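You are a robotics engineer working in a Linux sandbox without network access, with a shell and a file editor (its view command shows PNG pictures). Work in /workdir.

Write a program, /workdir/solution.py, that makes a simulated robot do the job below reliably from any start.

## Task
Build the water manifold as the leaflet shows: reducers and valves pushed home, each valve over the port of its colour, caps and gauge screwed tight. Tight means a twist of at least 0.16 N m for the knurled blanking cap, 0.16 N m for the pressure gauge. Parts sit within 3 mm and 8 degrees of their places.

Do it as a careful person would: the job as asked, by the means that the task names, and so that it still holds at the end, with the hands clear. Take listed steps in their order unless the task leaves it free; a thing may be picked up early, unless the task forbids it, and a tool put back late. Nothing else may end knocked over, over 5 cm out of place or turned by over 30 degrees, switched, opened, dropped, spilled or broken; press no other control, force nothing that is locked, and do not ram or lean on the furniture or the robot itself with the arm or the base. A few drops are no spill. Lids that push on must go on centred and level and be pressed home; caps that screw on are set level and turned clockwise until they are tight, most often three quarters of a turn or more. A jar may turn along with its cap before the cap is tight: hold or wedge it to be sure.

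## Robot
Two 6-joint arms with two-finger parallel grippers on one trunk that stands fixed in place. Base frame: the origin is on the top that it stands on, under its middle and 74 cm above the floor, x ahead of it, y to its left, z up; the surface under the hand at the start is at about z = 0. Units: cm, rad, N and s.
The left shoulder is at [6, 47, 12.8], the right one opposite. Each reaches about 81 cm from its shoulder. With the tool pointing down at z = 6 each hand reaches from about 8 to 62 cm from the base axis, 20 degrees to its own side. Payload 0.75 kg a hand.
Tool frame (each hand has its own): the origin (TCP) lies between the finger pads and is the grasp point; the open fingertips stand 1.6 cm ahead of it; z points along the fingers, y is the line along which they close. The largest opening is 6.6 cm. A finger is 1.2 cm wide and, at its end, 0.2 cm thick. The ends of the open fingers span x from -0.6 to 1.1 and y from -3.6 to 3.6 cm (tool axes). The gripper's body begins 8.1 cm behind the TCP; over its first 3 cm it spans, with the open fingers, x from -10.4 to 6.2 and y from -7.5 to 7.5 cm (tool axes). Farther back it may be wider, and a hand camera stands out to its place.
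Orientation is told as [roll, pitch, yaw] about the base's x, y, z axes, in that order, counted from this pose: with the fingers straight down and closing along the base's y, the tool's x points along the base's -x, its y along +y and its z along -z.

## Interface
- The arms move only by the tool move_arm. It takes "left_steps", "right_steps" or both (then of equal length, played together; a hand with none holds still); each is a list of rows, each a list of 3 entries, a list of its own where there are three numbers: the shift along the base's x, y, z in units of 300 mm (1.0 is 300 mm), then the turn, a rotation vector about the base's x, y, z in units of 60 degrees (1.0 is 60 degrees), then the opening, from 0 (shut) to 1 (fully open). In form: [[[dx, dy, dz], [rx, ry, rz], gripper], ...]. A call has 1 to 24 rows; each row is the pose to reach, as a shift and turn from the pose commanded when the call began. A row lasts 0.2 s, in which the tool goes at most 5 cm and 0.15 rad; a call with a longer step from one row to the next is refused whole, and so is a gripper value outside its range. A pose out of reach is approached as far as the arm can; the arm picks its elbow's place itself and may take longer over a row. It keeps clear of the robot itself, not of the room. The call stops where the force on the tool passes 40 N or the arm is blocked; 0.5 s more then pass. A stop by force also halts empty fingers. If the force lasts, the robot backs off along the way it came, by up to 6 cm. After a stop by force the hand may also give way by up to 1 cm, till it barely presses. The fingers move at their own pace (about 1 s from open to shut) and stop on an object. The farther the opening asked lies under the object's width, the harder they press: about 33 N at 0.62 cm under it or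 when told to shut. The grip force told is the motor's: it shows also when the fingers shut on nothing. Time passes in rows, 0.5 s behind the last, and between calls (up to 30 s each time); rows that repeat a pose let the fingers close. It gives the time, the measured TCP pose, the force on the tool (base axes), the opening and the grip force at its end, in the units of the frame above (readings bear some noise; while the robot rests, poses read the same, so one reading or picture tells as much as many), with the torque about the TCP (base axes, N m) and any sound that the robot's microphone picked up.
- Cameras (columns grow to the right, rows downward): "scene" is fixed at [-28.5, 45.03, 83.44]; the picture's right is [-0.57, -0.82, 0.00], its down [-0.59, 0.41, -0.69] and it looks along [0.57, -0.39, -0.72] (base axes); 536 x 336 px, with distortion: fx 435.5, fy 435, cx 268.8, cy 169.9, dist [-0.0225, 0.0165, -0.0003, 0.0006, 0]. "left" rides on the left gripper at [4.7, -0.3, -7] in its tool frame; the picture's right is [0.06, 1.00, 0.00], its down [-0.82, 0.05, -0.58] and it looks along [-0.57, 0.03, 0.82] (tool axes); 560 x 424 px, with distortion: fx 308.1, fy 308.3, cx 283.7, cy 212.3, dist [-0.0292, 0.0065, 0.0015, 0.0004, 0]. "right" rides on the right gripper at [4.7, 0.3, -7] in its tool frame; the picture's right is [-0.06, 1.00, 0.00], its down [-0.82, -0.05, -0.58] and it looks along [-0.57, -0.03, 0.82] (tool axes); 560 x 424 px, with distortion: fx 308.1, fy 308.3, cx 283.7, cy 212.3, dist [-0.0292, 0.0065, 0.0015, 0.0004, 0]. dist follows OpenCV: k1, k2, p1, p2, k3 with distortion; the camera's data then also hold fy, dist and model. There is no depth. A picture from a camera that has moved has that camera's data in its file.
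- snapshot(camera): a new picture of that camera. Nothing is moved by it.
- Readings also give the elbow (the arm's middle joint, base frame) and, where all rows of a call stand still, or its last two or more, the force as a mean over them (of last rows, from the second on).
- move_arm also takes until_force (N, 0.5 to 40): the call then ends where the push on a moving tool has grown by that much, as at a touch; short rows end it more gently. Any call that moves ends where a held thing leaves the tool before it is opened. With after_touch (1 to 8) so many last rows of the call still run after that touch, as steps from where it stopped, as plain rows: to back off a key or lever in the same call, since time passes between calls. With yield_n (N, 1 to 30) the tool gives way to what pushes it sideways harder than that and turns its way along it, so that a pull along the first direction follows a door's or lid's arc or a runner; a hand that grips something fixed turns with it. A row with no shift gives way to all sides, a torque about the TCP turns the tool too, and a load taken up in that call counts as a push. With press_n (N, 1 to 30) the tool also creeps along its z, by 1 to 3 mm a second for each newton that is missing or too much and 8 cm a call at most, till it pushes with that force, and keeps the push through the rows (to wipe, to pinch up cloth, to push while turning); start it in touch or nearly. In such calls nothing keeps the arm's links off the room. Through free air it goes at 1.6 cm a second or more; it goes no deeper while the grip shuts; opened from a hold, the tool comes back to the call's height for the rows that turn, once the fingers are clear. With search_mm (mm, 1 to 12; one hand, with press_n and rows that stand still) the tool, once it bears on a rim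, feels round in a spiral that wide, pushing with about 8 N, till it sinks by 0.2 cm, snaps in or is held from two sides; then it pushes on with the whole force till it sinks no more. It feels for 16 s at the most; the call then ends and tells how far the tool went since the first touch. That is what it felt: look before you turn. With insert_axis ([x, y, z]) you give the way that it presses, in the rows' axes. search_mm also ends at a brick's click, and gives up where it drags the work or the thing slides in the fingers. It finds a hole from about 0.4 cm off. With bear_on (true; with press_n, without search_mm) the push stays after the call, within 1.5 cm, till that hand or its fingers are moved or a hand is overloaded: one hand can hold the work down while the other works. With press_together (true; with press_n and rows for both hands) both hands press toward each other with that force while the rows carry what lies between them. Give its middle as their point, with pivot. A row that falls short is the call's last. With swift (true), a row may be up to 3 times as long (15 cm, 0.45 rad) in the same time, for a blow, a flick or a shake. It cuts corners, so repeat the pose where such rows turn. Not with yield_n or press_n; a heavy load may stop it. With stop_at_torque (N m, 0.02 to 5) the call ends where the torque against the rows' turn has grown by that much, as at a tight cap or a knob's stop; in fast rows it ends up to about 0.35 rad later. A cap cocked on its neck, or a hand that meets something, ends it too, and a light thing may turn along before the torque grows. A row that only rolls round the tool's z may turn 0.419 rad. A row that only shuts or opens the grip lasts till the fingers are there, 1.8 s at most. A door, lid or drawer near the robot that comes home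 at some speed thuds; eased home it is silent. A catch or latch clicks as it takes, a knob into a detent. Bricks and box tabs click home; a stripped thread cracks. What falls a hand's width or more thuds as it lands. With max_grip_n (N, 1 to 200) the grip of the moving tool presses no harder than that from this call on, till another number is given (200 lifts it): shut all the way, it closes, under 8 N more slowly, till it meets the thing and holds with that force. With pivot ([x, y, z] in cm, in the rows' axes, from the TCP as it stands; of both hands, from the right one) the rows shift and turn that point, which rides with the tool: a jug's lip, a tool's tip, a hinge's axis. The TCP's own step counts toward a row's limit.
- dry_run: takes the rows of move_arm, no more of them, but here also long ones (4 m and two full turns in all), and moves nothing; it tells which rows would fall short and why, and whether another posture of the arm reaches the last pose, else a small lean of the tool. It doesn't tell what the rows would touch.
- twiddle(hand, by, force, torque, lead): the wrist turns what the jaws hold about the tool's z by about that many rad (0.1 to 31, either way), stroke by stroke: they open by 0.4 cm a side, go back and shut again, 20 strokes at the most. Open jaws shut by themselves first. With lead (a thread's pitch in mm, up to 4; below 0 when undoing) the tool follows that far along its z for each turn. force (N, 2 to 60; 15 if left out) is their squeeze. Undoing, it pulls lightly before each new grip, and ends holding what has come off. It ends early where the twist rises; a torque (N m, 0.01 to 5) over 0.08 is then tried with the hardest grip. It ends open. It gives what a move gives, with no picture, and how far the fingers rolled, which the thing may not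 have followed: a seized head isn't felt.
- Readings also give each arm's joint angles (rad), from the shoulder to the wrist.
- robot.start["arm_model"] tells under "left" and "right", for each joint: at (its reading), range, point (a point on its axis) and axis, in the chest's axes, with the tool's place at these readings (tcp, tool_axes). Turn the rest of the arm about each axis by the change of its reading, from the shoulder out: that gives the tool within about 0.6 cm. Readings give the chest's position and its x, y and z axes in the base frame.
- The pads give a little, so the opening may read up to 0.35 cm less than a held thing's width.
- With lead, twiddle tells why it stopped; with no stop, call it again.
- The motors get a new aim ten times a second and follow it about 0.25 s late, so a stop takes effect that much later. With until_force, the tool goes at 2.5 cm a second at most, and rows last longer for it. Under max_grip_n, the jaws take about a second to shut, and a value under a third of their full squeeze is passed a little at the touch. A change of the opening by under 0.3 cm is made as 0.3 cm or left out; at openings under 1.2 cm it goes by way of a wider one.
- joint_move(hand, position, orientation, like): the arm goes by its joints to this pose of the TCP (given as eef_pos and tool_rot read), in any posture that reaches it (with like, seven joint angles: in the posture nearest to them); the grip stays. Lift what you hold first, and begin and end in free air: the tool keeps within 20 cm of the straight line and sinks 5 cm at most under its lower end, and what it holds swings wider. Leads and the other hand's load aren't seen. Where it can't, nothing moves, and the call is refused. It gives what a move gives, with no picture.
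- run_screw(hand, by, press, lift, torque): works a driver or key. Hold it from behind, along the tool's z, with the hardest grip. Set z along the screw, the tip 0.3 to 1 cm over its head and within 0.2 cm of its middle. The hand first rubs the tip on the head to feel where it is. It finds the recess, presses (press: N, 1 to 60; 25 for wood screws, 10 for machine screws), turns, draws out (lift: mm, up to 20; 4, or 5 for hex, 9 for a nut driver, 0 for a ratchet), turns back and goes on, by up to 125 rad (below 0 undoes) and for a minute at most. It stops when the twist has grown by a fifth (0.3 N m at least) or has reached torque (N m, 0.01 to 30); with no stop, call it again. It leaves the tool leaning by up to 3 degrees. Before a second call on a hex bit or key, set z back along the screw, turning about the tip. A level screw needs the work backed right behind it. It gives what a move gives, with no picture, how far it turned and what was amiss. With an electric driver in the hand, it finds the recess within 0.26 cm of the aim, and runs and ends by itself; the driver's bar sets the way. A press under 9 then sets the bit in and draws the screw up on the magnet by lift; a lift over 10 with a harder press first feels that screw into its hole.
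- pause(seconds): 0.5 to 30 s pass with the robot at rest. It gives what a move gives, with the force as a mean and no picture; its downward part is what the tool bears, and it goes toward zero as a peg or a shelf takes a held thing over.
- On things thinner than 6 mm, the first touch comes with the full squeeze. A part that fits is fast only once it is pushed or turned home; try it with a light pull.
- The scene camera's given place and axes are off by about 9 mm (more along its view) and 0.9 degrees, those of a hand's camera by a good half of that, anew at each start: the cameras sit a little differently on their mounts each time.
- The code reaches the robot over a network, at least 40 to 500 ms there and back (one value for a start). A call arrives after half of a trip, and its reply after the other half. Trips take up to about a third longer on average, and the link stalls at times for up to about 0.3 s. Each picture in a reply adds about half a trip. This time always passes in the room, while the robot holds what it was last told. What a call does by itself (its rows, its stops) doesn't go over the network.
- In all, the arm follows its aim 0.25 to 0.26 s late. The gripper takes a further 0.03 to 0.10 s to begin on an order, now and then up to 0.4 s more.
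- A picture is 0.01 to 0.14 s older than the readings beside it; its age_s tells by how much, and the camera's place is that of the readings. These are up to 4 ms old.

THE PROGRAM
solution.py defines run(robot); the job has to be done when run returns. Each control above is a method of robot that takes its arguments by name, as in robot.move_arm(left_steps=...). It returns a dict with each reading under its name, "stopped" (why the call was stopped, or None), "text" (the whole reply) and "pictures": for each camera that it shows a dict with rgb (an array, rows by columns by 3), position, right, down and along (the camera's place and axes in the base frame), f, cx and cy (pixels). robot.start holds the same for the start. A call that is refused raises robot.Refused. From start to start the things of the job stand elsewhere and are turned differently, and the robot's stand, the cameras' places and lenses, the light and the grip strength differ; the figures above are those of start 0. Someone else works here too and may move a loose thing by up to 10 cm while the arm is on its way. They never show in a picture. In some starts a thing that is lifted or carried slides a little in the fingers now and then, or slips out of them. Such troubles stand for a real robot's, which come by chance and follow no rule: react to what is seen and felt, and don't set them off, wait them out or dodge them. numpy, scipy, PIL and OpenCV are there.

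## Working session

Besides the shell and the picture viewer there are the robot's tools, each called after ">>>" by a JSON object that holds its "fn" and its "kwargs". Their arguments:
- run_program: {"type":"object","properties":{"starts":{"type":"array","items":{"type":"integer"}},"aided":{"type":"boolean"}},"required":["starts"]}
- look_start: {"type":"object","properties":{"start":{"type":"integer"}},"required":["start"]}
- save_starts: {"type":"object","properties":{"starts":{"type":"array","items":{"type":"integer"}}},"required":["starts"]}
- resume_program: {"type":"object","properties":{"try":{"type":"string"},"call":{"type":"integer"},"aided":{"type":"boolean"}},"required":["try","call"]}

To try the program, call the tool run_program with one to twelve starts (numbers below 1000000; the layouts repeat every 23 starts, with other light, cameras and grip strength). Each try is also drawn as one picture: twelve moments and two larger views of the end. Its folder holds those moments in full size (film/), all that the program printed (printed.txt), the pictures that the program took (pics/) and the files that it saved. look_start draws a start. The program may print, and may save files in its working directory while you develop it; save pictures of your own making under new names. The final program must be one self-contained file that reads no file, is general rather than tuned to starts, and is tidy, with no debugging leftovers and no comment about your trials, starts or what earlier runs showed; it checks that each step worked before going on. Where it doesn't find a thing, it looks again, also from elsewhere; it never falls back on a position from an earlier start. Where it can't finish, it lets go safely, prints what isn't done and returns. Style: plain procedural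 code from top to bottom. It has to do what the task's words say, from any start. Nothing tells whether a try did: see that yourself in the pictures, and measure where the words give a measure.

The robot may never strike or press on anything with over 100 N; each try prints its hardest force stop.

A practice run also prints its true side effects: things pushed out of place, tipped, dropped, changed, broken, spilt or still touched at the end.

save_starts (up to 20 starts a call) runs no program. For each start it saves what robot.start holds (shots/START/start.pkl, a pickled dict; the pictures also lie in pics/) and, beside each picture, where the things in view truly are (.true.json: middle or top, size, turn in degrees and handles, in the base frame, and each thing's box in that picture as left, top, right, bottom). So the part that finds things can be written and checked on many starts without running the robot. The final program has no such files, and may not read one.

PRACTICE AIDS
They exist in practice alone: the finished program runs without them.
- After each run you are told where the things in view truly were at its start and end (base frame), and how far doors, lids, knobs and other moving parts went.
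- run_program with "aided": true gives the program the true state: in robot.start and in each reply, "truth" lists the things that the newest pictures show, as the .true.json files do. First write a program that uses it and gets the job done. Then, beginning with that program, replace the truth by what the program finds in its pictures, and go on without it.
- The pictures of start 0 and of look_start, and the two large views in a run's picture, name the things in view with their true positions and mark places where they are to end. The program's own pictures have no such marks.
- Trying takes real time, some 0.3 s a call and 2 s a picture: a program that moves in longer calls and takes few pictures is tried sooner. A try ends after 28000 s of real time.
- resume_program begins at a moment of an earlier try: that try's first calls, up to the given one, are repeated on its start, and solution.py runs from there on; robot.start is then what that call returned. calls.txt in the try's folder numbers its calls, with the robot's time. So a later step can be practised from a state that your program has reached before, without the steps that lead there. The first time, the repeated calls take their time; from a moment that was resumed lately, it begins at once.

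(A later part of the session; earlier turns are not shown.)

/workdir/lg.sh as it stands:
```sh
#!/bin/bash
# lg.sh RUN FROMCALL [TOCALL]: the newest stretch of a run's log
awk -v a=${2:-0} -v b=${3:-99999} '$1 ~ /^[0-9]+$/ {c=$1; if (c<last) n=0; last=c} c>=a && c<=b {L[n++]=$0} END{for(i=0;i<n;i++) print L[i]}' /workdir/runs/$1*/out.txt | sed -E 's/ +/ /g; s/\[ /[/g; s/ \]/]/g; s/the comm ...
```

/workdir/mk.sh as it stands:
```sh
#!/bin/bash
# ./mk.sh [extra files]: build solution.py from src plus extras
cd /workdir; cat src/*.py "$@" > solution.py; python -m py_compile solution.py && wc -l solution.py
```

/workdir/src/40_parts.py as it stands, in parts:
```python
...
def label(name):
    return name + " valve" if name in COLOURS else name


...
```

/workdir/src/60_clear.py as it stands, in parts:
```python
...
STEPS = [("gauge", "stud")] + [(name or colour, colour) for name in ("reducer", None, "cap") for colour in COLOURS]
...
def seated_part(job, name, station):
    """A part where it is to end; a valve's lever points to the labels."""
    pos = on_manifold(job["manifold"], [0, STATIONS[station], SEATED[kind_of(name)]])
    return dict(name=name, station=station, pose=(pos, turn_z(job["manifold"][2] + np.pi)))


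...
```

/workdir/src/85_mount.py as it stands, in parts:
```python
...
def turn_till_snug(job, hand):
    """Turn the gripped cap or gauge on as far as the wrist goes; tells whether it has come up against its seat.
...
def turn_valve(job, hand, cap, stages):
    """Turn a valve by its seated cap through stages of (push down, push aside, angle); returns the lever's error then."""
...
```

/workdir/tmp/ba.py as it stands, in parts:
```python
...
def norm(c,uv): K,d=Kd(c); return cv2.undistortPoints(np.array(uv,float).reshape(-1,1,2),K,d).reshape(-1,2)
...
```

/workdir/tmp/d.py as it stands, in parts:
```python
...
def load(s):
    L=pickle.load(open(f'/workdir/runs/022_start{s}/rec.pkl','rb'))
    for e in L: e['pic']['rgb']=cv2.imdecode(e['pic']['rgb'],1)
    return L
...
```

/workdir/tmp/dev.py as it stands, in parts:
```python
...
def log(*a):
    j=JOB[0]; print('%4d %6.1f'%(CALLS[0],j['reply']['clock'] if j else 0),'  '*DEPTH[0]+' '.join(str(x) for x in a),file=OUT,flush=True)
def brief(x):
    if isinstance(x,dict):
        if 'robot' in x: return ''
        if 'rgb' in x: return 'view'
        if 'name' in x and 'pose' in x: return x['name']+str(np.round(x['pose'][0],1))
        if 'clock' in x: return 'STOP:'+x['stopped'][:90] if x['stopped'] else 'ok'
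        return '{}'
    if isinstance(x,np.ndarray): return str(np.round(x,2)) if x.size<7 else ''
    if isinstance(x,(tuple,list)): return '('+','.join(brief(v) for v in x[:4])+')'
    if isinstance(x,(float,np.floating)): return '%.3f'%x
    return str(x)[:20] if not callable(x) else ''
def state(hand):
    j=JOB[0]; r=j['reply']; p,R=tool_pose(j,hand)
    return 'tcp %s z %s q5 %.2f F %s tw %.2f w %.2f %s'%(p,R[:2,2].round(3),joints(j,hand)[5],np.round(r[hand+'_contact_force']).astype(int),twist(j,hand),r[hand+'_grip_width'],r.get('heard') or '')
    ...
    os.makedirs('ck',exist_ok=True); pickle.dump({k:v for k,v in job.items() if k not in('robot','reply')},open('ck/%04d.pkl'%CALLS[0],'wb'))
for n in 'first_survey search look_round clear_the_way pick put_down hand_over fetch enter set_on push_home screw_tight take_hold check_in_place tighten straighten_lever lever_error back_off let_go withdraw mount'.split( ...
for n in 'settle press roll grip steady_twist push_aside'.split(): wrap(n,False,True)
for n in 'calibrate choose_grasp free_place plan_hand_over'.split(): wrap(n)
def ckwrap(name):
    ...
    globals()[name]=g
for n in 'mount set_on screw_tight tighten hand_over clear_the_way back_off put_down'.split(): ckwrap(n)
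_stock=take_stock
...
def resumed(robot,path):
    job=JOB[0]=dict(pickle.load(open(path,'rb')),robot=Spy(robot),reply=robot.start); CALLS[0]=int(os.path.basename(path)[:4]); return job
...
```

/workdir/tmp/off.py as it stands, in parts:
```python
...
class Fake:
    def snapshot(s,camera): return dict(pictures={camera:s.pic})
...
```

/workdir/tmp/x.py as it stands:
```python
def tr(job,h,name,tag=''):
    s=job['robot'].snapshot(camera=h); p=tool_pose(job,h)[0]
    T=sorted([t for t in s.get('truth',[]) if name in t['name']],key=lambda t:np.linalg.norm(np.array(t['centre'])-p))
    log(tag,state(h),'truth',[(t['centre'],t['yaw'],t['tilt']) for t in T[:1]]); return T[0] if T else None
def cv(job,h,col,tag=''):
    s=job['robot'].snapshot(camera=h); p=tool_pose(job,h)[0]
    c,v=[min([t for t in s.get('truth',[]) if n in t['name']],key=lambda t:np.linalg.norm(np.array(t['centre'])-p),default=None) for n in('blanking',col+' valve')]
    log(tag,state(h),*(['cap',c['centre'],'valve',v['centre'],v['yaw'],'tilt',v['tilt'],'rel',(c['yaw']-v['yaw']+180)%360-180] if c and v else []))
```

```bash
cd /workdir && python - <<'E'
p='/workdir/tmp/dev.py'; s=open(p).read()
s=s.replace("check_in_place tighten straighten_lever lever_error back_off","check_in_place tighten_cap tighten_gauge turn_valve work_in lever_error back_off")
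s=s.replace("'settle press roll grip steady_twist push_aside'","'settle press roll grip steady_twist strain'")
s=s.replace("'calibrate choose_grasp free_place plan_hand_over'","'calibrate choose_grasp free_place plan_hand_over lever_yaw'")
s=s.replace("'mount set_on screw_tight tighten hand_over","'mount set_on screw_tight tighten_cap hand_over")
s=s.replace("""    if isinstance(x,(tuple,list)): return""","""    if isinstance(x,list) and x and isinstance(x[0],np.ndarray): return '%drows'%len(x)
    if isinstance(x,(tuple,list)): return""")
open(p,'w').write(s)
E
cat > tmp/e.py <<'E'
def truth_of(name,near):
    return min([t for t in TRUTH[0] if name in t['name']],key=lambda t:np.linalg.norm(np.array(t['centre'])-near),default=None)
_le=lever_error
def lever_error(job,h,cap):
    r=_le(job,h,cap); c,v=truth_of('blanking',cap['pose'][0]),truth_of(cap['station']+' valve',cap['pose'][0])
    if c and v: log('LEVER',cap['station'],h,'seen %.0f true %.0f'%(np.degrees(r),(v['yaw']+270)%360-180),'z',v['centre'][2],c['centre'][2],'tilt',v['tilt'],'rel',(c['yaw']-v['yaw']+180)%360-180)
    return r
_tc=tighten_cap
def tighten_cap(job,h,part):
    job['robot'].snapshot(camera=h); c,v=truth_of('blanking',part['pose'][0]),truth_of(part['station']+' valve',part['pose'][0])
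    if c and v: log('LEVER',part['station'],h,'snug true %.0f'%((v['yaw']+270)%360-180),'z',v['centre'][2],c['centre'][2],'tilt',v['tilt'],'rel',(c['yaw']-v['yaw']+180)%360-180)
    return _tc(job,h,part)
E
cat > tmp/e2.py <<'E'
def run(robot):
    job=resumed(robot,'/workdir/runs/033_start11/ck/0302.pkl'); h='right'
    try:
        job['done']=[]; job[h]['holds']=None
        part=dict(seated_part(job,'cap','green'),hand=h); part['pose'][0][:2]=[22.7,1.27]; job['mounted'].append(part)
        turn_till_snug(job,h)
        tighten_cap(job,h,part)
        turn_valve(job,h,part,[(-6,0,0),(-6,0,1.0)])
        turn_valve(job,h,part,[(8,0,0),(8,0,-1.0)])
    except Exception: log(traceback.format_exc())
E
./mk.sh tmp/dev.py tmp/x.py tmp/e.py tmp/e2.py
```

```text
1898 solution.py
```

>>> {"fn": "resume_program", "kwargs": {"try": "033_start11", "call": 302, "aided": true}}

```text
start 11: the program ran to its end; ended at 821 s after 86 calls; force stops 0; side effects: none; picture: runs/039_start11/film.png
truly, at the start (base frame, cm): copper reducer middle [35.4, -4.2, 1.1], turned 135.0 degrees; blue valve middle [31.3, -24.2, 1.2], turned -140.0 degrees; knurled blanking cap middle [21.6, 22.7, 0.8], turned 161.0 degrees; copper reducer middle [3.0, 13.1, 1.1], turned 127.0 degrees; green valve middle [7.7, -10.7, 1.2], turned 165.0 degrees; knurled blanking cap middle [10.7, 6.3, 0.8], turned 122.0 degrees; copper reducer middle [35.1, 20.1, 1.1], turned 74.0 degrees; yellow valve middle [38.5, -44.4, 1.2], turned 42.0 degrees; knurled blanking cap middle [28.7, -36.3, 0.8], turned -26.0 degrees; copper reducer middle [29.0, 23.4, 1.1], turned 111.0 degrees; red valve middle [3.6, -22.3, 1.2], turned -57.0 degrees; pressure gauge middle [11.0, -1.8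, 1.6], turned 64.0 degrees; leaflet middle [55.8, -14.4, 13.3], turned -84.0 degrees
truly, at the end (base frame, cm): copper reducer middle [35.4, -4.2, 1.1], turned 135.0 degrees; blue valve middle [31.3, -24.2, 1.2], turned -140.0 degrees; knurled blanking cap middle [21.6, 22.7, 0.8], turned 161.0 degrees; copper reducer middle [3.0, 13.1, 1.1], turned 127.0 degrees; green valve middle [22.4, 0.9, 13.4], turned -90.0 degrees; knurled blanking cap middle [10.7, 6.3, 0.8], turned 122.0 degrees; copper reducer middle [35.1, 20.1, 1.1], turned 74.0 degrees; yellow valve middle [38.5, -44.4, 1.2], turned 42.0 degrees; knurled blanking cap middle [23.1, 0.9, 15.8], turned -155.0 degrees; copper reducer middle [23.0, 1.0, 8.7], turned -83.0 degrees; red valve middle [3.6, -22.3, 1.2], turned -57.0 degrees; pressure gauge middle [23.0, -20.0, 6.6], turned -115.0 degrees; leaflet middle [55.8, -14.4, 13.3], turned -84.0 degrees
```

```bash
cd /workdir; W=200 ./lg.sh 039 302 | grep -v -E 'settle|locate|withdraw|take_hold|lever_error|grip ' | head -70
```

```text
 303 667.1 strain right 1rows -> True [1] tcp [22.62 1.29 16.94] z [-0. 0.] q5 -0.20 F [4 11 19] tw -0.00 w 3.12 
 304 667.1 reply: stopped in row 3 (right hand): the torque grew by the amount asked; 
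 304 668.2 roll right 2.750 0.115 stop_at_torque=0.060 -> STOP:stopped in row 3 (right hand): the torque grew by the amount asked; the commanded pose is [1] tcp [22.57 1.36 16.9] z [0. 0.] q5 -0.15 F 
 305 669.7 strain right 3rows -> True [1] tcp [22.66 1.29 16.84] z [0. -0.] q5 -0.07 F [3 11 13] tw 0.18 w 3.12 
 306 671.5 steady_twist right -> 0.081 [1] tcp [22.56 1.32 16.84] z [0. -0.] q5 -0.07 F [3 9 12] tw 0.08 w 3.12 
 307 680.6 roll right 2.750 0.115 stop_at_torque=0.060 -> ok [1] tcp [22.59 1.28 16.79] z [0. -0.02] q5 2.67 F [-2 -8 2] tw 0.26 w 3.12 
 308 682.3 steady_twist right -> 0.197 [1] tcp [22.59 1.28 16.8] z [0. -0.03] q5 2.68 F [-3 -10 2] tw 0.20 w 3.12 
 309 682.3 LEVER green right snug true -165 z 13.2 15.6 tilt 0 rel -53.0
 309 682.3 > tighten_cap right cap[22.7 1.3 15.6]
 309 682.3 > turn_valve right cap[22.7 1.3 15.6] ((8.000,0,0),(8.000,0,0.200),(8.000,15.000,0.200),(8.000,15.000,0.800))
 312 687.3 roll right -3.082 0.400 -> ok [1] tcp [22.72 1.08 16.63] z [0.01 -0.05] q5 -0.39 F [-5 -13 -3] tw 0.01 w 4.80 
 319 699.7 strain right 22rows -> True [1] tcp [22.18 1.16 16.98] z [0.01 -0.01] q5 0.40 F [-2 -4 8] tw 0.09 w 3.09 
 325 707.9 lever_yaw view green [22.58 1.43 12.89] -> (6.091,0.788) [0] 
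 325 707.9 LEVER green right seen 169 true 170 z 13.3 15.6 tilt 2 rel -65.0
 325 707.9 < turn_valve 2.951
 325 707.9 > turn_valve right cap[22.7 1.3 15.6] ((8.000,0,0),(8.000,0,2.981),(8.000,0,2.981),(8.000,0,2.951))
 335 734.3 strain right 47rows -> True [3] tcp [22.33 1.37 16.67] z [-0.01 0.] q5 1.48 F [-3 -5 11] tw -0.03 w 3.12 
 341 741.3 lever_yaw view green [22.69 1.33 12.91] -> (3.281,0.912) [0] 
 341 741.3 LEVER green right seen 8 true 7 z 13.2 15.6 tilt 0 rel -65.0
 341 741.3 < turn_valve 0.141
 341 741.3 > turn_valve right cap[22.7 1.3 15.6] ((8.000,0,0),(8.000,0,0.171),(8.000,0,0.171),(8.000,0,0.141))
 353 760.7 strain right 7rows -> True [1] tcp [22.57 1.16 16.87] z [0. -0.] q5 0.06 F [-2 -8 12] tw 0.12 w 3.12 
 359 769.4 lever_yaw view green [22.71 1.31 12.96] -> (3.159,0.940) [0] 
 359 769.4 LEVER green right seen 1 true 0 z 13.2 15.6 tilt 0 rel -65.0
 359 769.4 < turn_valve 0.019
 359 769.4 < tighten_cap True
 359 769.4 > turn_valve right cap[22.7 1.3 15.6] ((-6,0,0),(-6,0,1.000))
 370 789.4 strain right 17rows -> True [1] tcp [22.46 1.16 17.65] z [0. 0.] q5 0.49 F [-2 -5 -12] tw 0.12 w 3.12 
 376 798.0 lever_yaw view green [22.72 1.38 13.39] -> (2.164,0.922) [0] 
 376 798.0 LEVER green right seen -56 true -56 z 13.8 16.2 tilt 0 rel -66.0
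 376 798.0 < turn_valve -0.976
 376 798.0 > turn_valve right cap[22.7 1.3 15.6] ((8,0,0),(8,0,-1.000))
 382 811.1 strain right 17rows -> True [1] tcp [22.7 1.09 16.38] z [-0.01 -0.01] q5 -0.48 F [-3 -10 6] tw -0.20 w 3.09 
 388 820.7 lever_yaw view green [22.82 1.16 13.19] -> (3.142,0.866) [0] 
 388 820.7 LEVER green right seen 0 true 0 z 13.4 15.8 tilt 2 rel -65.0
 388 820.7 < turn_valve 0.001
```

```bash
cd /workdir && for s in 0 1 2 3 4 5 6 7; do echo -n "$s: "; awk '/> mount /{n=$5" "$6} /> check_in_place/{c[n]++; if(!(n in o)){o[n]=++k; N[k]=n}} END{for(i=1;i<=k;i++) printf "%s=%d  ",N[i],c[N[i]]}' runs/036_start$s/out.txt; echo; done; for s in 0 4; do python - <<E
import pickle
r=pickle.load(open('shots/$s/start.pkl','rb')); print(r['left_eef_pos'],r['right_eef_pos'])
E
done; ls shots | tr '\n' ' '
```

```text
0: gauge stud=1  reducer blue=1  reducer green=1  reducer yellow=1  reducer red=1  blue blue=1  green green=20  yellow yellow=4  red red=1  
1: gauge stud=1  
2: gauge stud=1  reducer blue=1  reducer green=1  reducer yellow=1  reducer red=1  blue blue=1  green green=1  yellow yellow=2  red red=1  cap yellow=4  
3: gauge stud=1  reducer blue=1  reducer green=1  reducer yellow=1  reducer red=1  blue blue=1  green green=1  yellow yellow=1  red red=1  
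4: gauge stud=1  reducer blue=1  reducer green=1  reducer yellow=1  reducer red=1  blue blue=1  green green=7  yellow yellow=14  red red=1  
5: gauge stud=1  reducer blue=1  reducer green=1  reducer yellow=1  reducer red=1  blue blue=1  green green=1  yellow yellow=1  red red=1  
6: gauge stud=1  reducer blue=1  reducer green=1  reducer yellow=1  reducer red=1  blue blue=1  green green=1  yellow yellow=2  red red=1  
7: gauge stud=1  reducer blue=1  reducer green=1  reducer yellow=1  reducer red=1  blue blue=1  green green=1  yellow yellow=1  red red=1  
[40.55, 37.83, 24.15] [28.69, -3.35, 23.98]
[28.77, 35.67, 32.19] [39.56, -46.94, 20.35]
0 1 10 11 12 13 14 15 16 17 18 19 2 20 21 22 23 24 25 26 27 28 29 3 30 31 32 33 34 35 36 37 38 39 4 5 6 7 8 9 
```

```bash
cd /workdir && cat >> tmp/e.py <<'E'
_strain=strain
def strain(job,h,aims):
    r=_strain(job,h,aims); fn=[f.function for f in _insp.stack()[1:4]]
    if 'work_in' in fn or 'push_home' in fn:
        part=job['mounted'][-1]; job['robot'].snapshot(camera=h); t=truth_of(label(part['name']),part['pose'][0])
        log('PUSH','work' if 'work_in' in fn else 'tips',part['name'],part['station'],h,r,state(h),'|',t and (t['centre'][2],t['tilt'],t['yaw']))
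    return r
E
cat > tmp/e2.py <<'E'
STEPS[:]=[('reducer','green'),('reducer','yellow'),('green','green'),('yellow','yellow'),('cap','yellow')]
E
./mk.sh tmp/dev.py tmp/x.py tmp/e.py tmp/e2.py
```

```text
1896 solution.py
```

>>> {"fn": "run_program", "kwargs": {"starts": [0,4,2,8,9,10,12,13,14,15,16,17], "aided": true}}

```text
start 0: the program ran to its end; ended at 3345 s after 1533 calls; force stops 0; side effects: none; picture: runs/040_start0/film.png
truly, at the start (base frame, cm): copper reducer middle [10.8, 10.4, 1.1], turned 46.0 degrees; blue valve middle [39.3, 0.8, 1.2], turned 13.0 degrees; knurled blanking cap middle [21.3, -1.5, 0.8], turned 160.0 degrees; copper reducer middle [32.4, 27.4, 1.1], turned -153.0 degrees; green valve middle [2.4, -22.9, 1.2], turned 8.0 degrees; knurled blanking cap middle [21.5, 30.0, 0.8], turned -108.0 degrees; copper reducer middle [49.5, 10.2, 1.1], turned -122.0 degrees; yellow valve middle [48.8, -2.5, 1.2], turned -7.0 degrees; knurled blanking cap middle [41.7, -6.2, 0.8], turned -88.0 degrees; copper reducer middle [44.0, 27.2, 1.1], turned 107.0 degrees; red valve middle [39.0, -46.9, 1.2], turned -20.0 degrees; knurled blanking cap middle [48.2, -13.7, 0.8], turned 163.0 degrees; pressure gauge middle [14.2, -10.6, 1.6], turned -129.0 degrees; leaflet middle [65.9, 6.6, 13.3], turned -89.0 degrees
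truly, at the end (base frame, cm): copper reducer middle [28.0, 6.0, 8.7], turned -98.0 degrees; blue valve middle [39.3, 0.8, 1.2], turned 13.0 degrees; knurled blanking cap middle [21.3, -0.5, 0.8], turned 160.0 degrees; copper reducer middle [28.0, -1.0, 8.7], turned -84.0 degrees; green valve middle [27.3, 6.0, 13.2], turned -90.0 degrees; knurled blanking cap middle [21.5, 30.0, 0.8], turned -108.0 degrees; copper reducer middle [49.5, 10.2, 1.1], turned -122.0 degrees; yellow valve middle [48.8, -2.5, 1.2], turned -7.0 degrees; knurled blanking cap middle [41.7, -6.2, 0.8], turned -88.0 degrees; copper reducer middle [44.0, 27.2, 1.1], turned 107.0 degrees; red valve middle [39.0, -46.9, 1.2], turned -20.0 degrees; knurled blanking cap middle [48.2, -13.7, 0.8], turned 163.0 degrees; pressure gauge middle [14.2, -10.6, 1.6], turned -129.0 degrees
mishap: the yellow valve couldn't be picked up
mishap: the yellow valve couldn't be picked up
mishap: the yellow valve couldn't be picked up
mishap: the yellow valve couldn't be picked up
mishap: the yellow valve couldn't be picked up
mishap: the yellow valve couldn't be picked up
giving up: too many mishaps in one step
not done: yellow valve (yellow), cap (yellow)

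start 4: the program ran to its end; ended at 869 s after 441 calls; force stops 0; side effects: none; picture: runs/040_start4/film.png
truly, at the start (base frame, cm): copper reducer middle [44.9, 37.9, 1.1], turned -170.0 degrees; blue valve middle [36.1, 8.7, 1.2], turned -17.0 degrees; knurled blanking cap middle [28.6, 39.7, 0.8], turned -178.0 degrees; copper reducer middle [19.6, 30.6, 1.1], turned 74.0 degrees; green valve middle [44.3, 4.3, 1.2], turned -119.0 degrees; knurled blanking cap middle [42.2, 22.5, 0.8], turned 159.0 degrees; copper reducer middle [48.0, 49.7, 1.1], turned 89.0 degrees; yellow valve middle [36.7, -22.1, 1.2], turned 17.0 degrees; copper reducer middle [9.9, 27.6, 1.1], turned 177.0 degrees; red valve middle [16.1, 4.8, 1.2], turned -10.0 degrees; knurled blanking cap middle [40.3, -12.5, 0.8], turned 137.0 degrees; pressure gauge middle [20.0, -12.0, 1.6], turned -11.0 degrees; sink trap carton middle [68.0, -36.0, 5.0], turned -97.0 degrees
truly, at the end (base frame, cm): copper reducer middle [28.0, 16.0, 8.7], turned -78.0 degrees; blue valve middle [36.1, 8.7, 1.2], turned -17.0 degrees; knurled blanking cap middle [28.6, 39.7, 0.8], turned -178.0 degrees; copper reducer middle [28.0, 9.0, 8.7], turned -79.0 degrees; green valve middle [27.3, 16.0, 13.2], turned -91.0 degrees; knurled blanking cap middle [28.0, 9.1, 15.6], turned -131.0 degrees; copper reducer middle [48.0, 49.7, 1.1], turned 89.0 degrees; yellow valve middle [27.3, 9.0, 13.2], turned -91.0 degrees; knurled blanking cap middle [30.9, -34.9, 0.8], turned -97.0 degrees; copper reducer middle [9.9, 27.6, 1.1], turned 177.0 degrees; red valve middle [16.1, 4.8, 1.2], turned -10.0 degrees; knurled blanking cap middle [40.3, -12.5, 0.8], turned 137.0 degrees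; pressure gauge middle [20.0, -12.0, 1.6], turned -11.0 degrees
the manifold is built

start 2: the program ran to its end; ended at 834 s after 426 calls; force stops 0; side effects: none; picture: runs/040_start2/film.png
truly, at the start (base frame, cm): copper reducer middle [10.6, 14.4, 1.1], turned -109.0 degrees; blue valve middle [37.5, 1.8, 1.2], turned -166.0 degrees; knurled blanking cap middle [27.0, 38.8, 0.8], turned -135.0 degrees; copper reducer middle [20.5, 30.1, 1.1], turned 107.0 degrees; green valve middle [36.3, -27.9, 1.2], turned -149.0 degrees; knurled blanking cap middle [38.3, 19.5, 0.8], turned -105.0 degrees; copper reducer middle [38.7, 27.4, 1.1], turned 124.0 degrees; yellow valve middle [15.3, 3.0, 1.2], turned -126.0 degrees; knurled blanking cap middle [30.7, -42.1, 0.8], turned 65.0 degrees; copper reducer middle [45.8, 36.1, 1.1], turned -169.0 degrees; red valve middle [46.4, -15.9, 1.2], turned -77.0 degrees; knurled blanking cap middle [25.4, -30.0, 0.8], turned 51.0 degrees; pressure gauge middle [8.1, -11.4, 1.6], turned 74.0 degrees; sink trap carton middle [68.0, -46.0, 5.0], turned -97.0 degrees
truly, at the end (base frame, cm): copper reducer middle [10.6, 14.4, 1.1], turned -109.0 degrees; blue valve middle [37.5, 1.8, 1.2], turned -166.0 degrees; knurled blanking cap middle [27.9, -1.0, 15.6], turned -57.0 degrees; copper reducer middle [20.5, 30.1, 1.1], turned 107.0 degrees; green valve middle [27.3, 6.1, 13.2], turned -96.0 degrees; copper reducer middle [28.0, -1.0, 8.7], turned -89.0 degrees; yellow valve middle [27.3, -1.0, 13.2], turned -91.0 degrees; knurled blanking cap middle [30.7, -42.1, 0.8], turned 65.0 degrees; copper reducer middle [28.0, 6.0, 8.7], turned -101.0 degrees; red valve middle [46.4, -15.9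, 1.2], turned -77.0 degrees; knurled blanking cap middle [25.4, -30.0, 0.8], turned 51.0 degrees; pressure gauge middle [8.1, -11.4, 1.6], turned 74.0 degrees
the manifold is built

start 8: the program ran to its end; ended at 388 s after 165 calls; force stops 0; side effects: none; picture: runs/040_start8/film.png
truly, at the start (base frame, cm): copper reducer middle [6.6, 11.4, 1.1], turned -144.0 degrees; blue valve middle [40.4, 1.2, 1.2], turned -68.0 degrees; knurled blanking cap middle [35.6, 41.6, 0.8], turned -159.0 degrees; copper reducer middle [42.4, 39.4, 1.1], turned -51.0 degrees; green valve middle [11.3, -6.8, 1.2], turned -119.0 degrees; knurled blanking cap middle [30.1, 35.5, 0.8], turned -22.0 degrees; copper reducer middle [39.1, 48.2, 1.1], turned -8.0 degrees; yellow valve middle [38.4, -11.3, 1.2], turned 101.0 degrees; knurled blanking cap middle [20.6, -15.7, 0.8], turned -116.0 degrees; copper reducer middle [39.2, 19.7, 1.1], turned -27.0 degrees; red valve middle [17.9, 4.3, 1.2], turned 42.0 degrees; knurled blanking cap middle [21.9, -35.6, 0.8], turned 90.0 degrees; pressure gauge middle [46.9, -7.3, 1.6], turned -55.0 degrees; sink trap carton middle [68.0, -36.0, 5.0], turned -97.0 degrees
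truly, at the end (base frame, cm): copper reducer middle [4.2, 15.4, 1.1], turned -60.0 degrees; blue valve middle [40.4, 1.2, 1.2], turned -68.0 degrees; knurled blanking cap middle [35.6, 41.6, 0.8], turned -159.0 degrees; copper reducer middle [9.4, 8.8, 1.1], turned -109.0 degrees; green valve middle [11.3, -6.8, 1.2], turned -119.0 degrees; knurled blanking cap middle [30.1, 35.5, 0.8], turned -22.0 degrees; copper reducer middle [6.5, -27.9, 1.1], turned -158.0 degrees; yellow valve middle [38.4, -11.3, 1.2], turned 101.0 degrees; knurled blanking cap middle [20.6, -15.7, 0.8], turned -116.0 degrees; copper reducer middle [39.2, 19.7, 1.1], turned -27.0 degrees; red valve middle [17.9, 4.3, 1.2], turned 42.0 degrees; knurled blanking cap middle [21.9, -35.6, 0.8], turned 90.0 degrees; pressure gauge middle [46.9, -7.3, 1.6], turned -55.0 degrees
mishap: no place for the hand-over
mishap: no place for the hand-over
mishap: no place for the hand-over
mishap: no place for the hand-over
mishap: no place for the hand-over
mishap: no place for the hand-over
giving up: too many mishaps in one step
not done: reducer (green), reducer (yellow), green valve (green), yellow valve (yellow), cap (yellow)

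start 9: the program ran to its end; ended at 745 s after 368 calls; force stops 0; side effects: none; picture: runs/040_start9/film.png
truly, at the start (base frame, cm): copper reducer middle [15.8, 10.4, 1.1], turned -179.0 degrees; blue valve middle [45.5, -23.8, 1.2], turned -70.0 degrees; knurled blanking cap middle [26.3, 42.2, 0.8], turned 95.0 degrees; copper reducer middle [7.3, 22.3, 1.1], turned -92.0 degrees; green valve middle [46.3, -7.5, 1.2], turned 8.0 degrees; knurled blanking cap middle [39.9, 6.3, 0.8], turned -129.0 degrees; copper reducer middle [40.3, 21.2, 1.1], turned -56.0 degrees; yellow valve middle [48.9, -15.4, 1.2], turned 102.0 degrees; knurled blanking cap middle [25.9, -27.1, 0.8], turned 103.0 degrees; copper reducer middle [46.5, 31.6, 1.1], turned 134.0 degrees; red valve middle [36.9, -8.8, 1.2], turned -61.0 degrees; knurled blanking cap middle [10.6, -24.3, 0.8], turned -47.0 degrees; pressure gauge middle [5.2, -12.5, 1.6], turned -46.0 degrees; sink trap carton middle [68.0, -46.0, 5.0], turned -97.0 degrees; leaflet middle [64.8, -11.6, 13.3], turned -91.0 degrees
truly, at the end (base frame, cm): copper reducer middle [28.0, 6.0, 8.7], turned -61.0 degrees; blue valve middle [45.5, -23.8, 1.2], turned -70.0 degrees; knurled blanking cap middle [26.3, 42.2, 0.8], turned 95.0 degrees; copper reducer middle [7.3, 22.3, 1.1], turned -92.0 degrees; green valve middle [27.3, 6.0, 13.2], turned -93.0 degrees; knurled blanking cap middle [27.9, -0.9, 15.6], turned -54.0 degrees; copper reducer middle [40.3, 21.2, 1.1], turned -56.0 degrees; yellow valve middle [27.3, -0.9, 13.2], turned -92.0 degrees; knurled blanking cap middle [25.9, -27.1, 0.8], turned 103.0 degrees; copper reducer middle [28.0, -1.0, 8.7], turned -83.0 degrees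; red valve middle [36.9, -8.8, 1.2], turned -61.0 degrees; knurled blanking cap middle [10.6, -24.3, 0.8], turned -47.0 degrees; pressure gauge middle [5.2, -12.5, 1.6], turned -46.0 degrees
the manifold is built

start 10: the program ran to its end; ended at 865 s after 378 calls; force stops 0; side effects: none; picture: runs/040_start10/film.png
truly, at the start (base frame, cm): copper reducer middle [30.7, 48.0, 1.1], turned 130.0 degrees; blue valve middle [45.0, -3.0, 1.2], turned 157.0 degrees; knurled blanking cap middle [43.5, 27.9, 0.8], turned -72.0 degrees; copper reducer middle [25.1, 30.3, 1.1], turned 84.0 degrees; green valve middle [17.3, -17.6, 1.3], turned -1.0 degrees; knurled blanking cap middle [35.7, 20.2, 0.8], turned -68.0 degrees; copper reducer middle [10.4, 32.7, 1.1], turned -135.0 degrees; yellow valve middle [27.7, -24.0, 1.2], turned 64.0 degrees; knurled blanking cap middle [35.9, -13.3, 0.8], turned 168.0 degrees; copper reducer middle [32.6, 31.5, 1.1], turned -25.0 degrees; red valve middle [2.3, -17.0, 1.2], turned 138.0 degrees; knurled blanking cap middle [36.3, -24.0, 0.8], turned -150.0 degrees; pressure gauge middle [30.6, -3.4, 1.6], turned -160.0 degrees; sink trap carton middle [63.0, -41.0, 5.0], turned -97.0 degrees
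truly, at the end (base frame, cm): copper reducer middle [30.7, 48.0, 1.1], turned 130.0 degrees; blue valve middle [45.0, -3.0, 1.2], turned 157.0 degrees; knurled blanking cap middle [43.5, 27.9, 0.8], turned -72.0 degrees; copper reducer middle [23.0, 4.0, 8.7], turned -79.0 degrees; green valve middle [22.4, 11.0, 13.2], turned -92.0 degrees; knurled blanking cap middle [23.0, 4.0, 15.6], turned -9.0 degrees; copper reducer middle [23.0, 11.0, 8.7], turned -87.0 degrees; yellow valve middle [22.3, 4.0, 13.2], turned -93.0 degrees; knurled blanking cap middle [35.9, -13.3, 0.8], turned 168.0 degrees; copper reducer middle [32.6, 31.5, 1.1], turned -25.0 degrees; red valve middle [2.3, -17.0, 1.2], turned 138.0 degrees; knurled blanking cap middle [36.3, -24.0, 0.8], turned -150.0 degrees; pressure gauge middle [30.6, -3.4, 1.6], turned -160.0 degrees
the manifold is built

start 12: the program ran to its end; ended at 811 s after 394 calls; force stops 0; side effects: none; picture: runs/040_start12/film.png
truly, at the start (base frame, cm): copper reducer middle [43.1, 31.0, 1.1], turned 95.0 degrees; blue valve middle [39.4, -0.9, 1.2], turned -71.0 degrees; knurled blanking cap middle [44.2, 16.6, 0.8], turned 9.0 degrees; copper reducer middle [50.7, 23.8, 1.1], turned -90.0 degrees; green valve middle [49.3, -25.5, 1.2], turned 32.0 degrees; knurled blanking cap middle [6.2, 30.3, 0.8], turned -127.0 degrees; copper reducer middle [28.7, 31.2, 1.1], turned -97.0 degrees; yellow valve middle [29.9, -24.4, 1.2], turned -55.0 degrees; knurled blanking cap middle [49.7, -36.9, 0.8], turned 166.0 degrees; copper reducer middle [15.6, 24.1, 1.1], turned 138.0 degrees; red valve middle [38.2, -10.0, 1.2], turned 165.0 degrees; knurled blanking cap middle [21.4, -22.1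, 0.8], turned 65.0 degrees; pressure gauge middle [39.1, -23.8, 1.6], turned -107.0 degrees; leaflet middle [65.6, -1.0, 13.3], turned -92.0 degrees
truly, at the end (base frame, cm): copper reducer middle [43.1, 31.0, 1.1], turned 95.0 degrees; blue valve middle [39.4, -0.9, 1.2], turned -71.0 degrees; knurled blanking cap middle [28.0, 4.0, 15.6], turned 32.0 degrees; copper reducer middle [28.0, 4.0, 8.7], turned -80.0 degrees; green valve middle [27.3, 11.1, 13.2], turned -96.0 degrees; knurled blanking cap middle [3.3, 28.1, 0.8], turned -126.0 degrees; copper reducer middle [28.7, 31.2, 1.1], turned -97.0 degrees; yellow valve middle [27.3, 4.0, 13.2], turned -92.0 degrees; knurled blanking cap middle [49.7, -36.9, 0.8], turned 166.0 degrees; copper reducer middle [28.0, 11.0, 8.7], turned -81.0 degrees; red valve middle [38.2, -10.0, 1.2], turned 165.0 degrees; knurled blanking cap middle [21.4, -22.1, 0.8], turned 65.0 degrees; pressure gauge middle [39.1, -23.8, 1.6], turned -107.0 degrees
the manifold is built

start 13: the program ran to its end; ended at 1457 s after 685 calls; force stops 2, the hardest at 42 N; side effects: none; picture: runs/040_start13/film.png
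truly, at the start (base frame, cm): copper reducer middle [34.6, 52.5, 1.1], turned -177.0 degrees; blue valve middle [44.1, -11.0, 1.2], turned -164.0 degrees; knurled blanking cap middle [46.3, 42.3, 0.8], turned 123.0 degrees; copper reducer middle [5.9, 31.0, 1.1], turned 103.0 degrees; green valve middle [14.1, -6.6, 1.2], turned 24.0 degrees; knurled blanking cap middle [45.8, 35.4, 0.8], turned 31.0 degrees; copper reducer middle [8.0, 14.2, 1.1], turned 140.0 degrees; yellow valve middle [40.7, 1.4, 1.2], turned 161.0 degrees; knurled blanking cap middle [37.6, 19.4, 0.8], turned -153.0 degrees; copper reducer middle [43.8, 52.8, 1.1], turned -92.0 degrees; red valve middle [50.4, -21.4, 1.2], turned 116.0 degrees; knurled blanking cap middle [35.4, -19.5, 0.8], turned 75.0 degrees; pressure gauge middle [5.2, -16.6, 1.6], turned 75.0 degrees; sink trap carton middle [68.0, -36.0, 5.0], turned -97.0 degrees; leaflet middle [63.5, 14.0, 13.3], turned -92.0 degrees
truly, at the end (base frame, cm): copper reducer middle [28.0, 9.0, 8.7], turned -101.0 degrees; blue valve middle [44.1, -11.0, 1.2], turned -164.0 degrees; knurled blanking cap middle [46.3, 42.3, 0.8], turned 123.0 degrees; copper reducer middle [5.9, 31.0, 1.1], turned 103.0 degrees; green valve middle [14.1, -6.6, 1.2], turned 24.0 degrees; knurled blanking cap middle [45.8, 35.4, 0.8], turned 31.0 degrees; copper reducer middle [28.0, 16.0, 8.7], turned -102.0 degrees; yellow valve middle [40.7, 1.4, 1.2], turned 161.0 degrees; knurled blanking cap middle [37.6, 19.4, 0.8], turned -153.0 degrees; copper reducer middle [43.8, 52.3, 1.1], turned 176.0 degrees; red valve middle [50.4, -21.4, 1.2], turned 116.0 degrees; knurled blanking cap middle [35.4, -19.5, 0.8], turned 75.0 degrees; pressure gauge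 middle [5.2, -16.6, 1.6], turned 75.0 degrees
mishap: the left arm was stopped: stopped in row 7 (left hand): the held thing left the tool; the commanded pose is now the measured one
mishap: the reducer doesn't snap home
mishap: the reducer doesn't snap home
mishap: the reducer doesn't snap home
mishap: the reducer doesn't snap home
mishap: the reducer doesn't snap home
mishap: the reducer doesn't snap home
giving up: too many mishaps in one step
not done: reducer (yellow), green valve (green), yellow valve (yellow), cap (yellow)

start 14: the program ran to its end; ended at 916 s after 411 calls; force stops 0; side effects: none; picture: runs/040_start14/film.png
truly, at the start (base frame, cm): copper reducer middle [38.9, 9.2, 1.1], turned 28.0 degrees; blue valve middle [20.4, 8.0, 1.2], turned -36.0 degrees; knurled blanking cap middle [5.2, 20.8, 0.8], turned 9.0 degrees; copper reducer middle [48.9, 30.6, 1.1], turned -73.0 degrees; green valve middle [14.9, 0.1, 1.2], turned -79.0 degrees; knurled blanking cap middle [12.6, 19.5, 0.8], turned 110.0 degrees; copper reducer middle [35.7, 34.0, 1.1], turned -64.0 degrees; yellow valve middle [36.2, -26.0, 1.2], turned 89.0 degrees; knurled blanking cap middle [36.2, 0.7, 0.8], turned 170.0 degrees; copper reducer middle [22.2, 36.0, 1.1], turned -25.0 degrees; red valve middle [19.8, -13.0, 1.2], turned 141.0 degrees; knurled blanking cap middle [13.0, -15.9, 0.8], turned -58.0 degrees; pressure gauge middle [40.0, -14.7, 1.6], turned 162.0 degrees; sink trap carton middle [68.0, -36.0, 5.0], turned -97.0 degrees
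truly, at the end (base frame, cm): copper reducer middle [28.0, 16.0, 8.7], turned -168.0 degrees; blue valve middle [11.0, 7.6, 1.2], turned -34.0 degrees; knurled blanking cap middle [5.2, 20.8, 0.8], turned 9.0 degrees; copper reducer middle [28.0, 9.0, 8.7], turned -108.0 degrees; green valve middle [27.3, 16.0, 13.2], turned -91.0 degrees; knurled blanking cap middle [12.6, 19.5, 0.8], turned 110.0 degrees; copper reducer middle [35.7, 34.0, 1.1], turned -64.0 degrees; yellow valve middle [27.3, 9.0, 13.2], turned -92.0 degrees; knurled blanking cap middle [27.9, 9.1, 15.6], turned -89.0 degrees; copper reducer middle [42.6, 21.2, 1.1], turned -84.0 degrees; red valve middle [19.8, -13.0, 1.2], turned 141.0 degrees; knurled blanking cap middle [13.0, -15.9, 0.8], turned -58.0 degrees; pressure gauge middle [40.0, -14.7, 1.6], turned 162.0 degrees
the manifold is built

start 15: the program ran to its end; ended at 767 s after 387 calls; force stops 0; side effects: none; picture: runs/040_start15/film.png
truly, at the start (base frame, cm): copper reducer middle [9.0, 24.9, 1.1], turned 15.0 degrees; blue valve middle [14.9, -17.6, 1.2], turned -73.0 degrees; knurled blanking cap middle [29.5, 26.3, 0.8], turned 121.0 degrees; copper reducer middle [12.9, 33.8, 1.1], turned 14.0 degrees; green valve middle [5.8, -24.3, 1.2], turned -32.0 degrees; knurled blanking cap middle [22.2, 37.0, 0.8], turned 34.0 degrees; copper reducer middle [27.6, 3.1, 1.1], turned 126.0 degrees; yellow valve middle [36.4, 7.7, 1.2], turned 42.0 degrees; knurled blanking cap middle [38.2, -1.2, 0.8], turned -12.0 degrees; copper reducer middle [6.4, 12.8, 1.1], turned -132.0 degrees; red valve middle [26.0, -15.6, 1.2], turned -179.0 degrees; knurled blanking cap middle [28.8, -4.7, 0.8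], turned -141.0 degrees; pressure gauge middle [36.1, 25.8, 1.6], turned 97.0 degrees; sink trap carton middle [58.0, -36.0, 5.0], turned -97.0 degrees
truly, at the end (base frame, cm): copper reducer middle [9.0, 24.9, 1.1], turned 15.0 degrees; blue valve middle [14.9, -17.6, 1.2], turned -73.0 degrees; knurled blanking cap middle [29.5, 26.3, 0.8], turned 121.0 degrees; copper reducer middle [12.9, 33.8, 1.1], turned 14.0 degrees; green valve middle [17.3, 16.0, 13.2], turned -92.0 degrees; knurled blanking cap middle [18.0, 9.0, 15.6], turned 88.0 degrees; copper reducer middle [18.0, 16.0, 8.7], turned -102.0 degrees; yellow valve middle [17.3, 9.0, 13.2], turned -92.0 degrees; knurled blanking cap middle [38.2, -1.2, 0.8], turned -12.0 degrees; copper reducer middle [18.0, 9.0, 8.7], turned -80.0 degrees; red valve middle [26.0, -15.6, 1.2], turned -179.0 degrees; knurled blanking cap middle [28.8, -4.7, 0.8], turned -141.0 degrees; pressure gauge middle [36.1, 25.8, 1.6], turned 97.0 degrees; sink trap carton middle [58.0, -36.0, 5.0], turned -97.0 degrees
the manifold is built

start 16: the program ran to its end; ended at 982 s after 416 calls; force stops 0; side effects: none; picture: runs/040_start16/film.png
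truly, at the start (base frame, cm): copper reducer middle [21.7, 26.9, 1.1], turned 60.0 degrees; blue valve middle [37.3, -7.6, 1.2], turned 41.0 degrees; knurled blanking cap middle [34.7, 30.1, 0.8], turned 2.0 degrees; copper reducer middle [33.8, 44.2, 1.1], turned -7.0 degrees; green valve middle [43.1, -22.0, 1.2], turned 158.0 degrees; knurled blanking cap middle [36.5, 18.6, 0.8], turned -83.0 degrees; copper reducer middle [14.3, 6.4, 1.1], turned -110.0 degrees; yellow valve middle [22.8, -25.5, 1.2], turned 24.0 degrees; knurled blanking cap middle [17.3, -32.8, 0.8], turned -104.0 degrees; copper reducer middle [28.6, 38.0, 1.1], turned -160.0 degrees; red valve middle [-2.0, -11.8, 1.2], turned -20.0 degrees; knurled blanking cap middle [12.4, -9.7, 0.8], turned 85.0 degrees; pressure gauge middle [36.0, 0.2, 1.6], turned -100.0 degrees; sink trap carton middle [63.0, -41.0, 5.0], turned -97.0 degrees
truly, at the end (base frame, cm): copper reducer middle [5.5, 28.1, 1.1], turned 90.0 degrees; blue valve middle [37.3, -7.6, 1.2], turned 41.0 degrees; knurled blanking cap middle [34.7, 30.1, 0.8], turned 2.0 degrees; copper reducer middle [33.8, 44.2, 1.1], turned -7.0 degrees; green valve middle [22.3, 11.0, 13.2], turned -91.0 degrees; knurled blanking cap middle [23.0, 4.0, 15.6], turned -28.0 degrees; copper reducer middle [23.0, 11.0, 8.7], turned -91.0 degrees; yellow valve middle [22.3, 4.0, 13.2], turned -92.0 degrees; knurled blanking cap middle [5.1, -28.0, 0.8], turned -105.0 degrees; copper reducer middle [23.0, 4.0, 8.7], turned -79.0 degrees; red valve middle [-2.0, -11.8, 1.2], turned -20.0 degrees; knurled blanking cap middle [12.4, -9.7, 0.8], turned 85.0 degrees; pressure gauge middle [36.0, 0.2, 1.6], turned -100.0 degrees
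the manifold is built

start 17: the program ran to its end; ended at 1005 s after 482 calls; force stops 0; side effects: none; picture: runs/040_start17/film.png
truly, at the start (base frame, cm): copper reducer middle [27.8, 35.1, 1.1], turned 9.0 degrees; blue valve middle [9.2, -14.5, 1.2], turned -95.0 degrees; knurled blanking cap middle [16.5, 35.1, 0.8], turned -140.0 degrees; copper reducer middle [41.5, 41.1, 1.1], turned 146.0 degrees; green valve middle [33.2, -16.4, 1.2], turned 92.0 degrees; knurled blanking cap middle [42.7, 18.2, 0.8], turned -126.0 degrees; copper reducer middle [22.3, 42.3, 1.1], turned -160.0 degrees; yellow valve middle [15.8, 0.4, 1.3], turned 12.0 degrees; knurled blanking cap middle [33.2, 1.9, 0.8], turned 165.0 degrees; copper reducer middle [40.3, 12.8, 1.1], turned 175.0 degrees; red valve middle [9.2, -32.0, 1.2], turned 176.0 degrees; knurled blanking cap middle [40.5, -9.9, 0.8], turned -141.0 degrees; pressure gauge middle [30.0, -5.5, 1.6], turned 89.0 degrees; sink trap carton middle [63.0, -41.0, 5.0], turned -97.0 degrees
truly, at the end (base frame, cm): copper reducer middle [27.8, 35.1, 1.1], turned 9.0 degrees; blue valve middle [9.2, -14.5, 1.2], turned -95.0 degrees; knurled blanking cap middle [16.5, 35.1, 0.8], turned -140.0 degrees; copper reducer middle [41.5, 41.1, 1.1], turned 146.0 degrees; green valve middle [22.3, 11.0, 13.2], turned -91.0 degrees; knurled blanking cap middle [23.0, 4.0, 15.6], turned 1.0 degrees; copper reducer middle [23.0, 11.0, 8.7], turned -147.0 degrees; yellow valve middle [22.3, 4.0, 13.2], turned -92.0 degrees; knurled blanking cap middle [33.2, 1.9, 0.8], turned 165.0 degrees; copper reducer middle [23.0, 4.0, 8.7], turned -81.0 degrees; red valve middle [6.2, -27.2, 1.2],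 turned 87.0 degrees; knurled blanking cap middle [40.5, -9.9, 0.8], turned -141.0 degrees; pressure gauge middle [30.0, -5.5, 1.6], turned 89.0 degrees
mishap: the left arm was stopped: stopped in row 6 (left hand): the held thing left the tool; the commanded pose is now the measured one
the manifold is built
```

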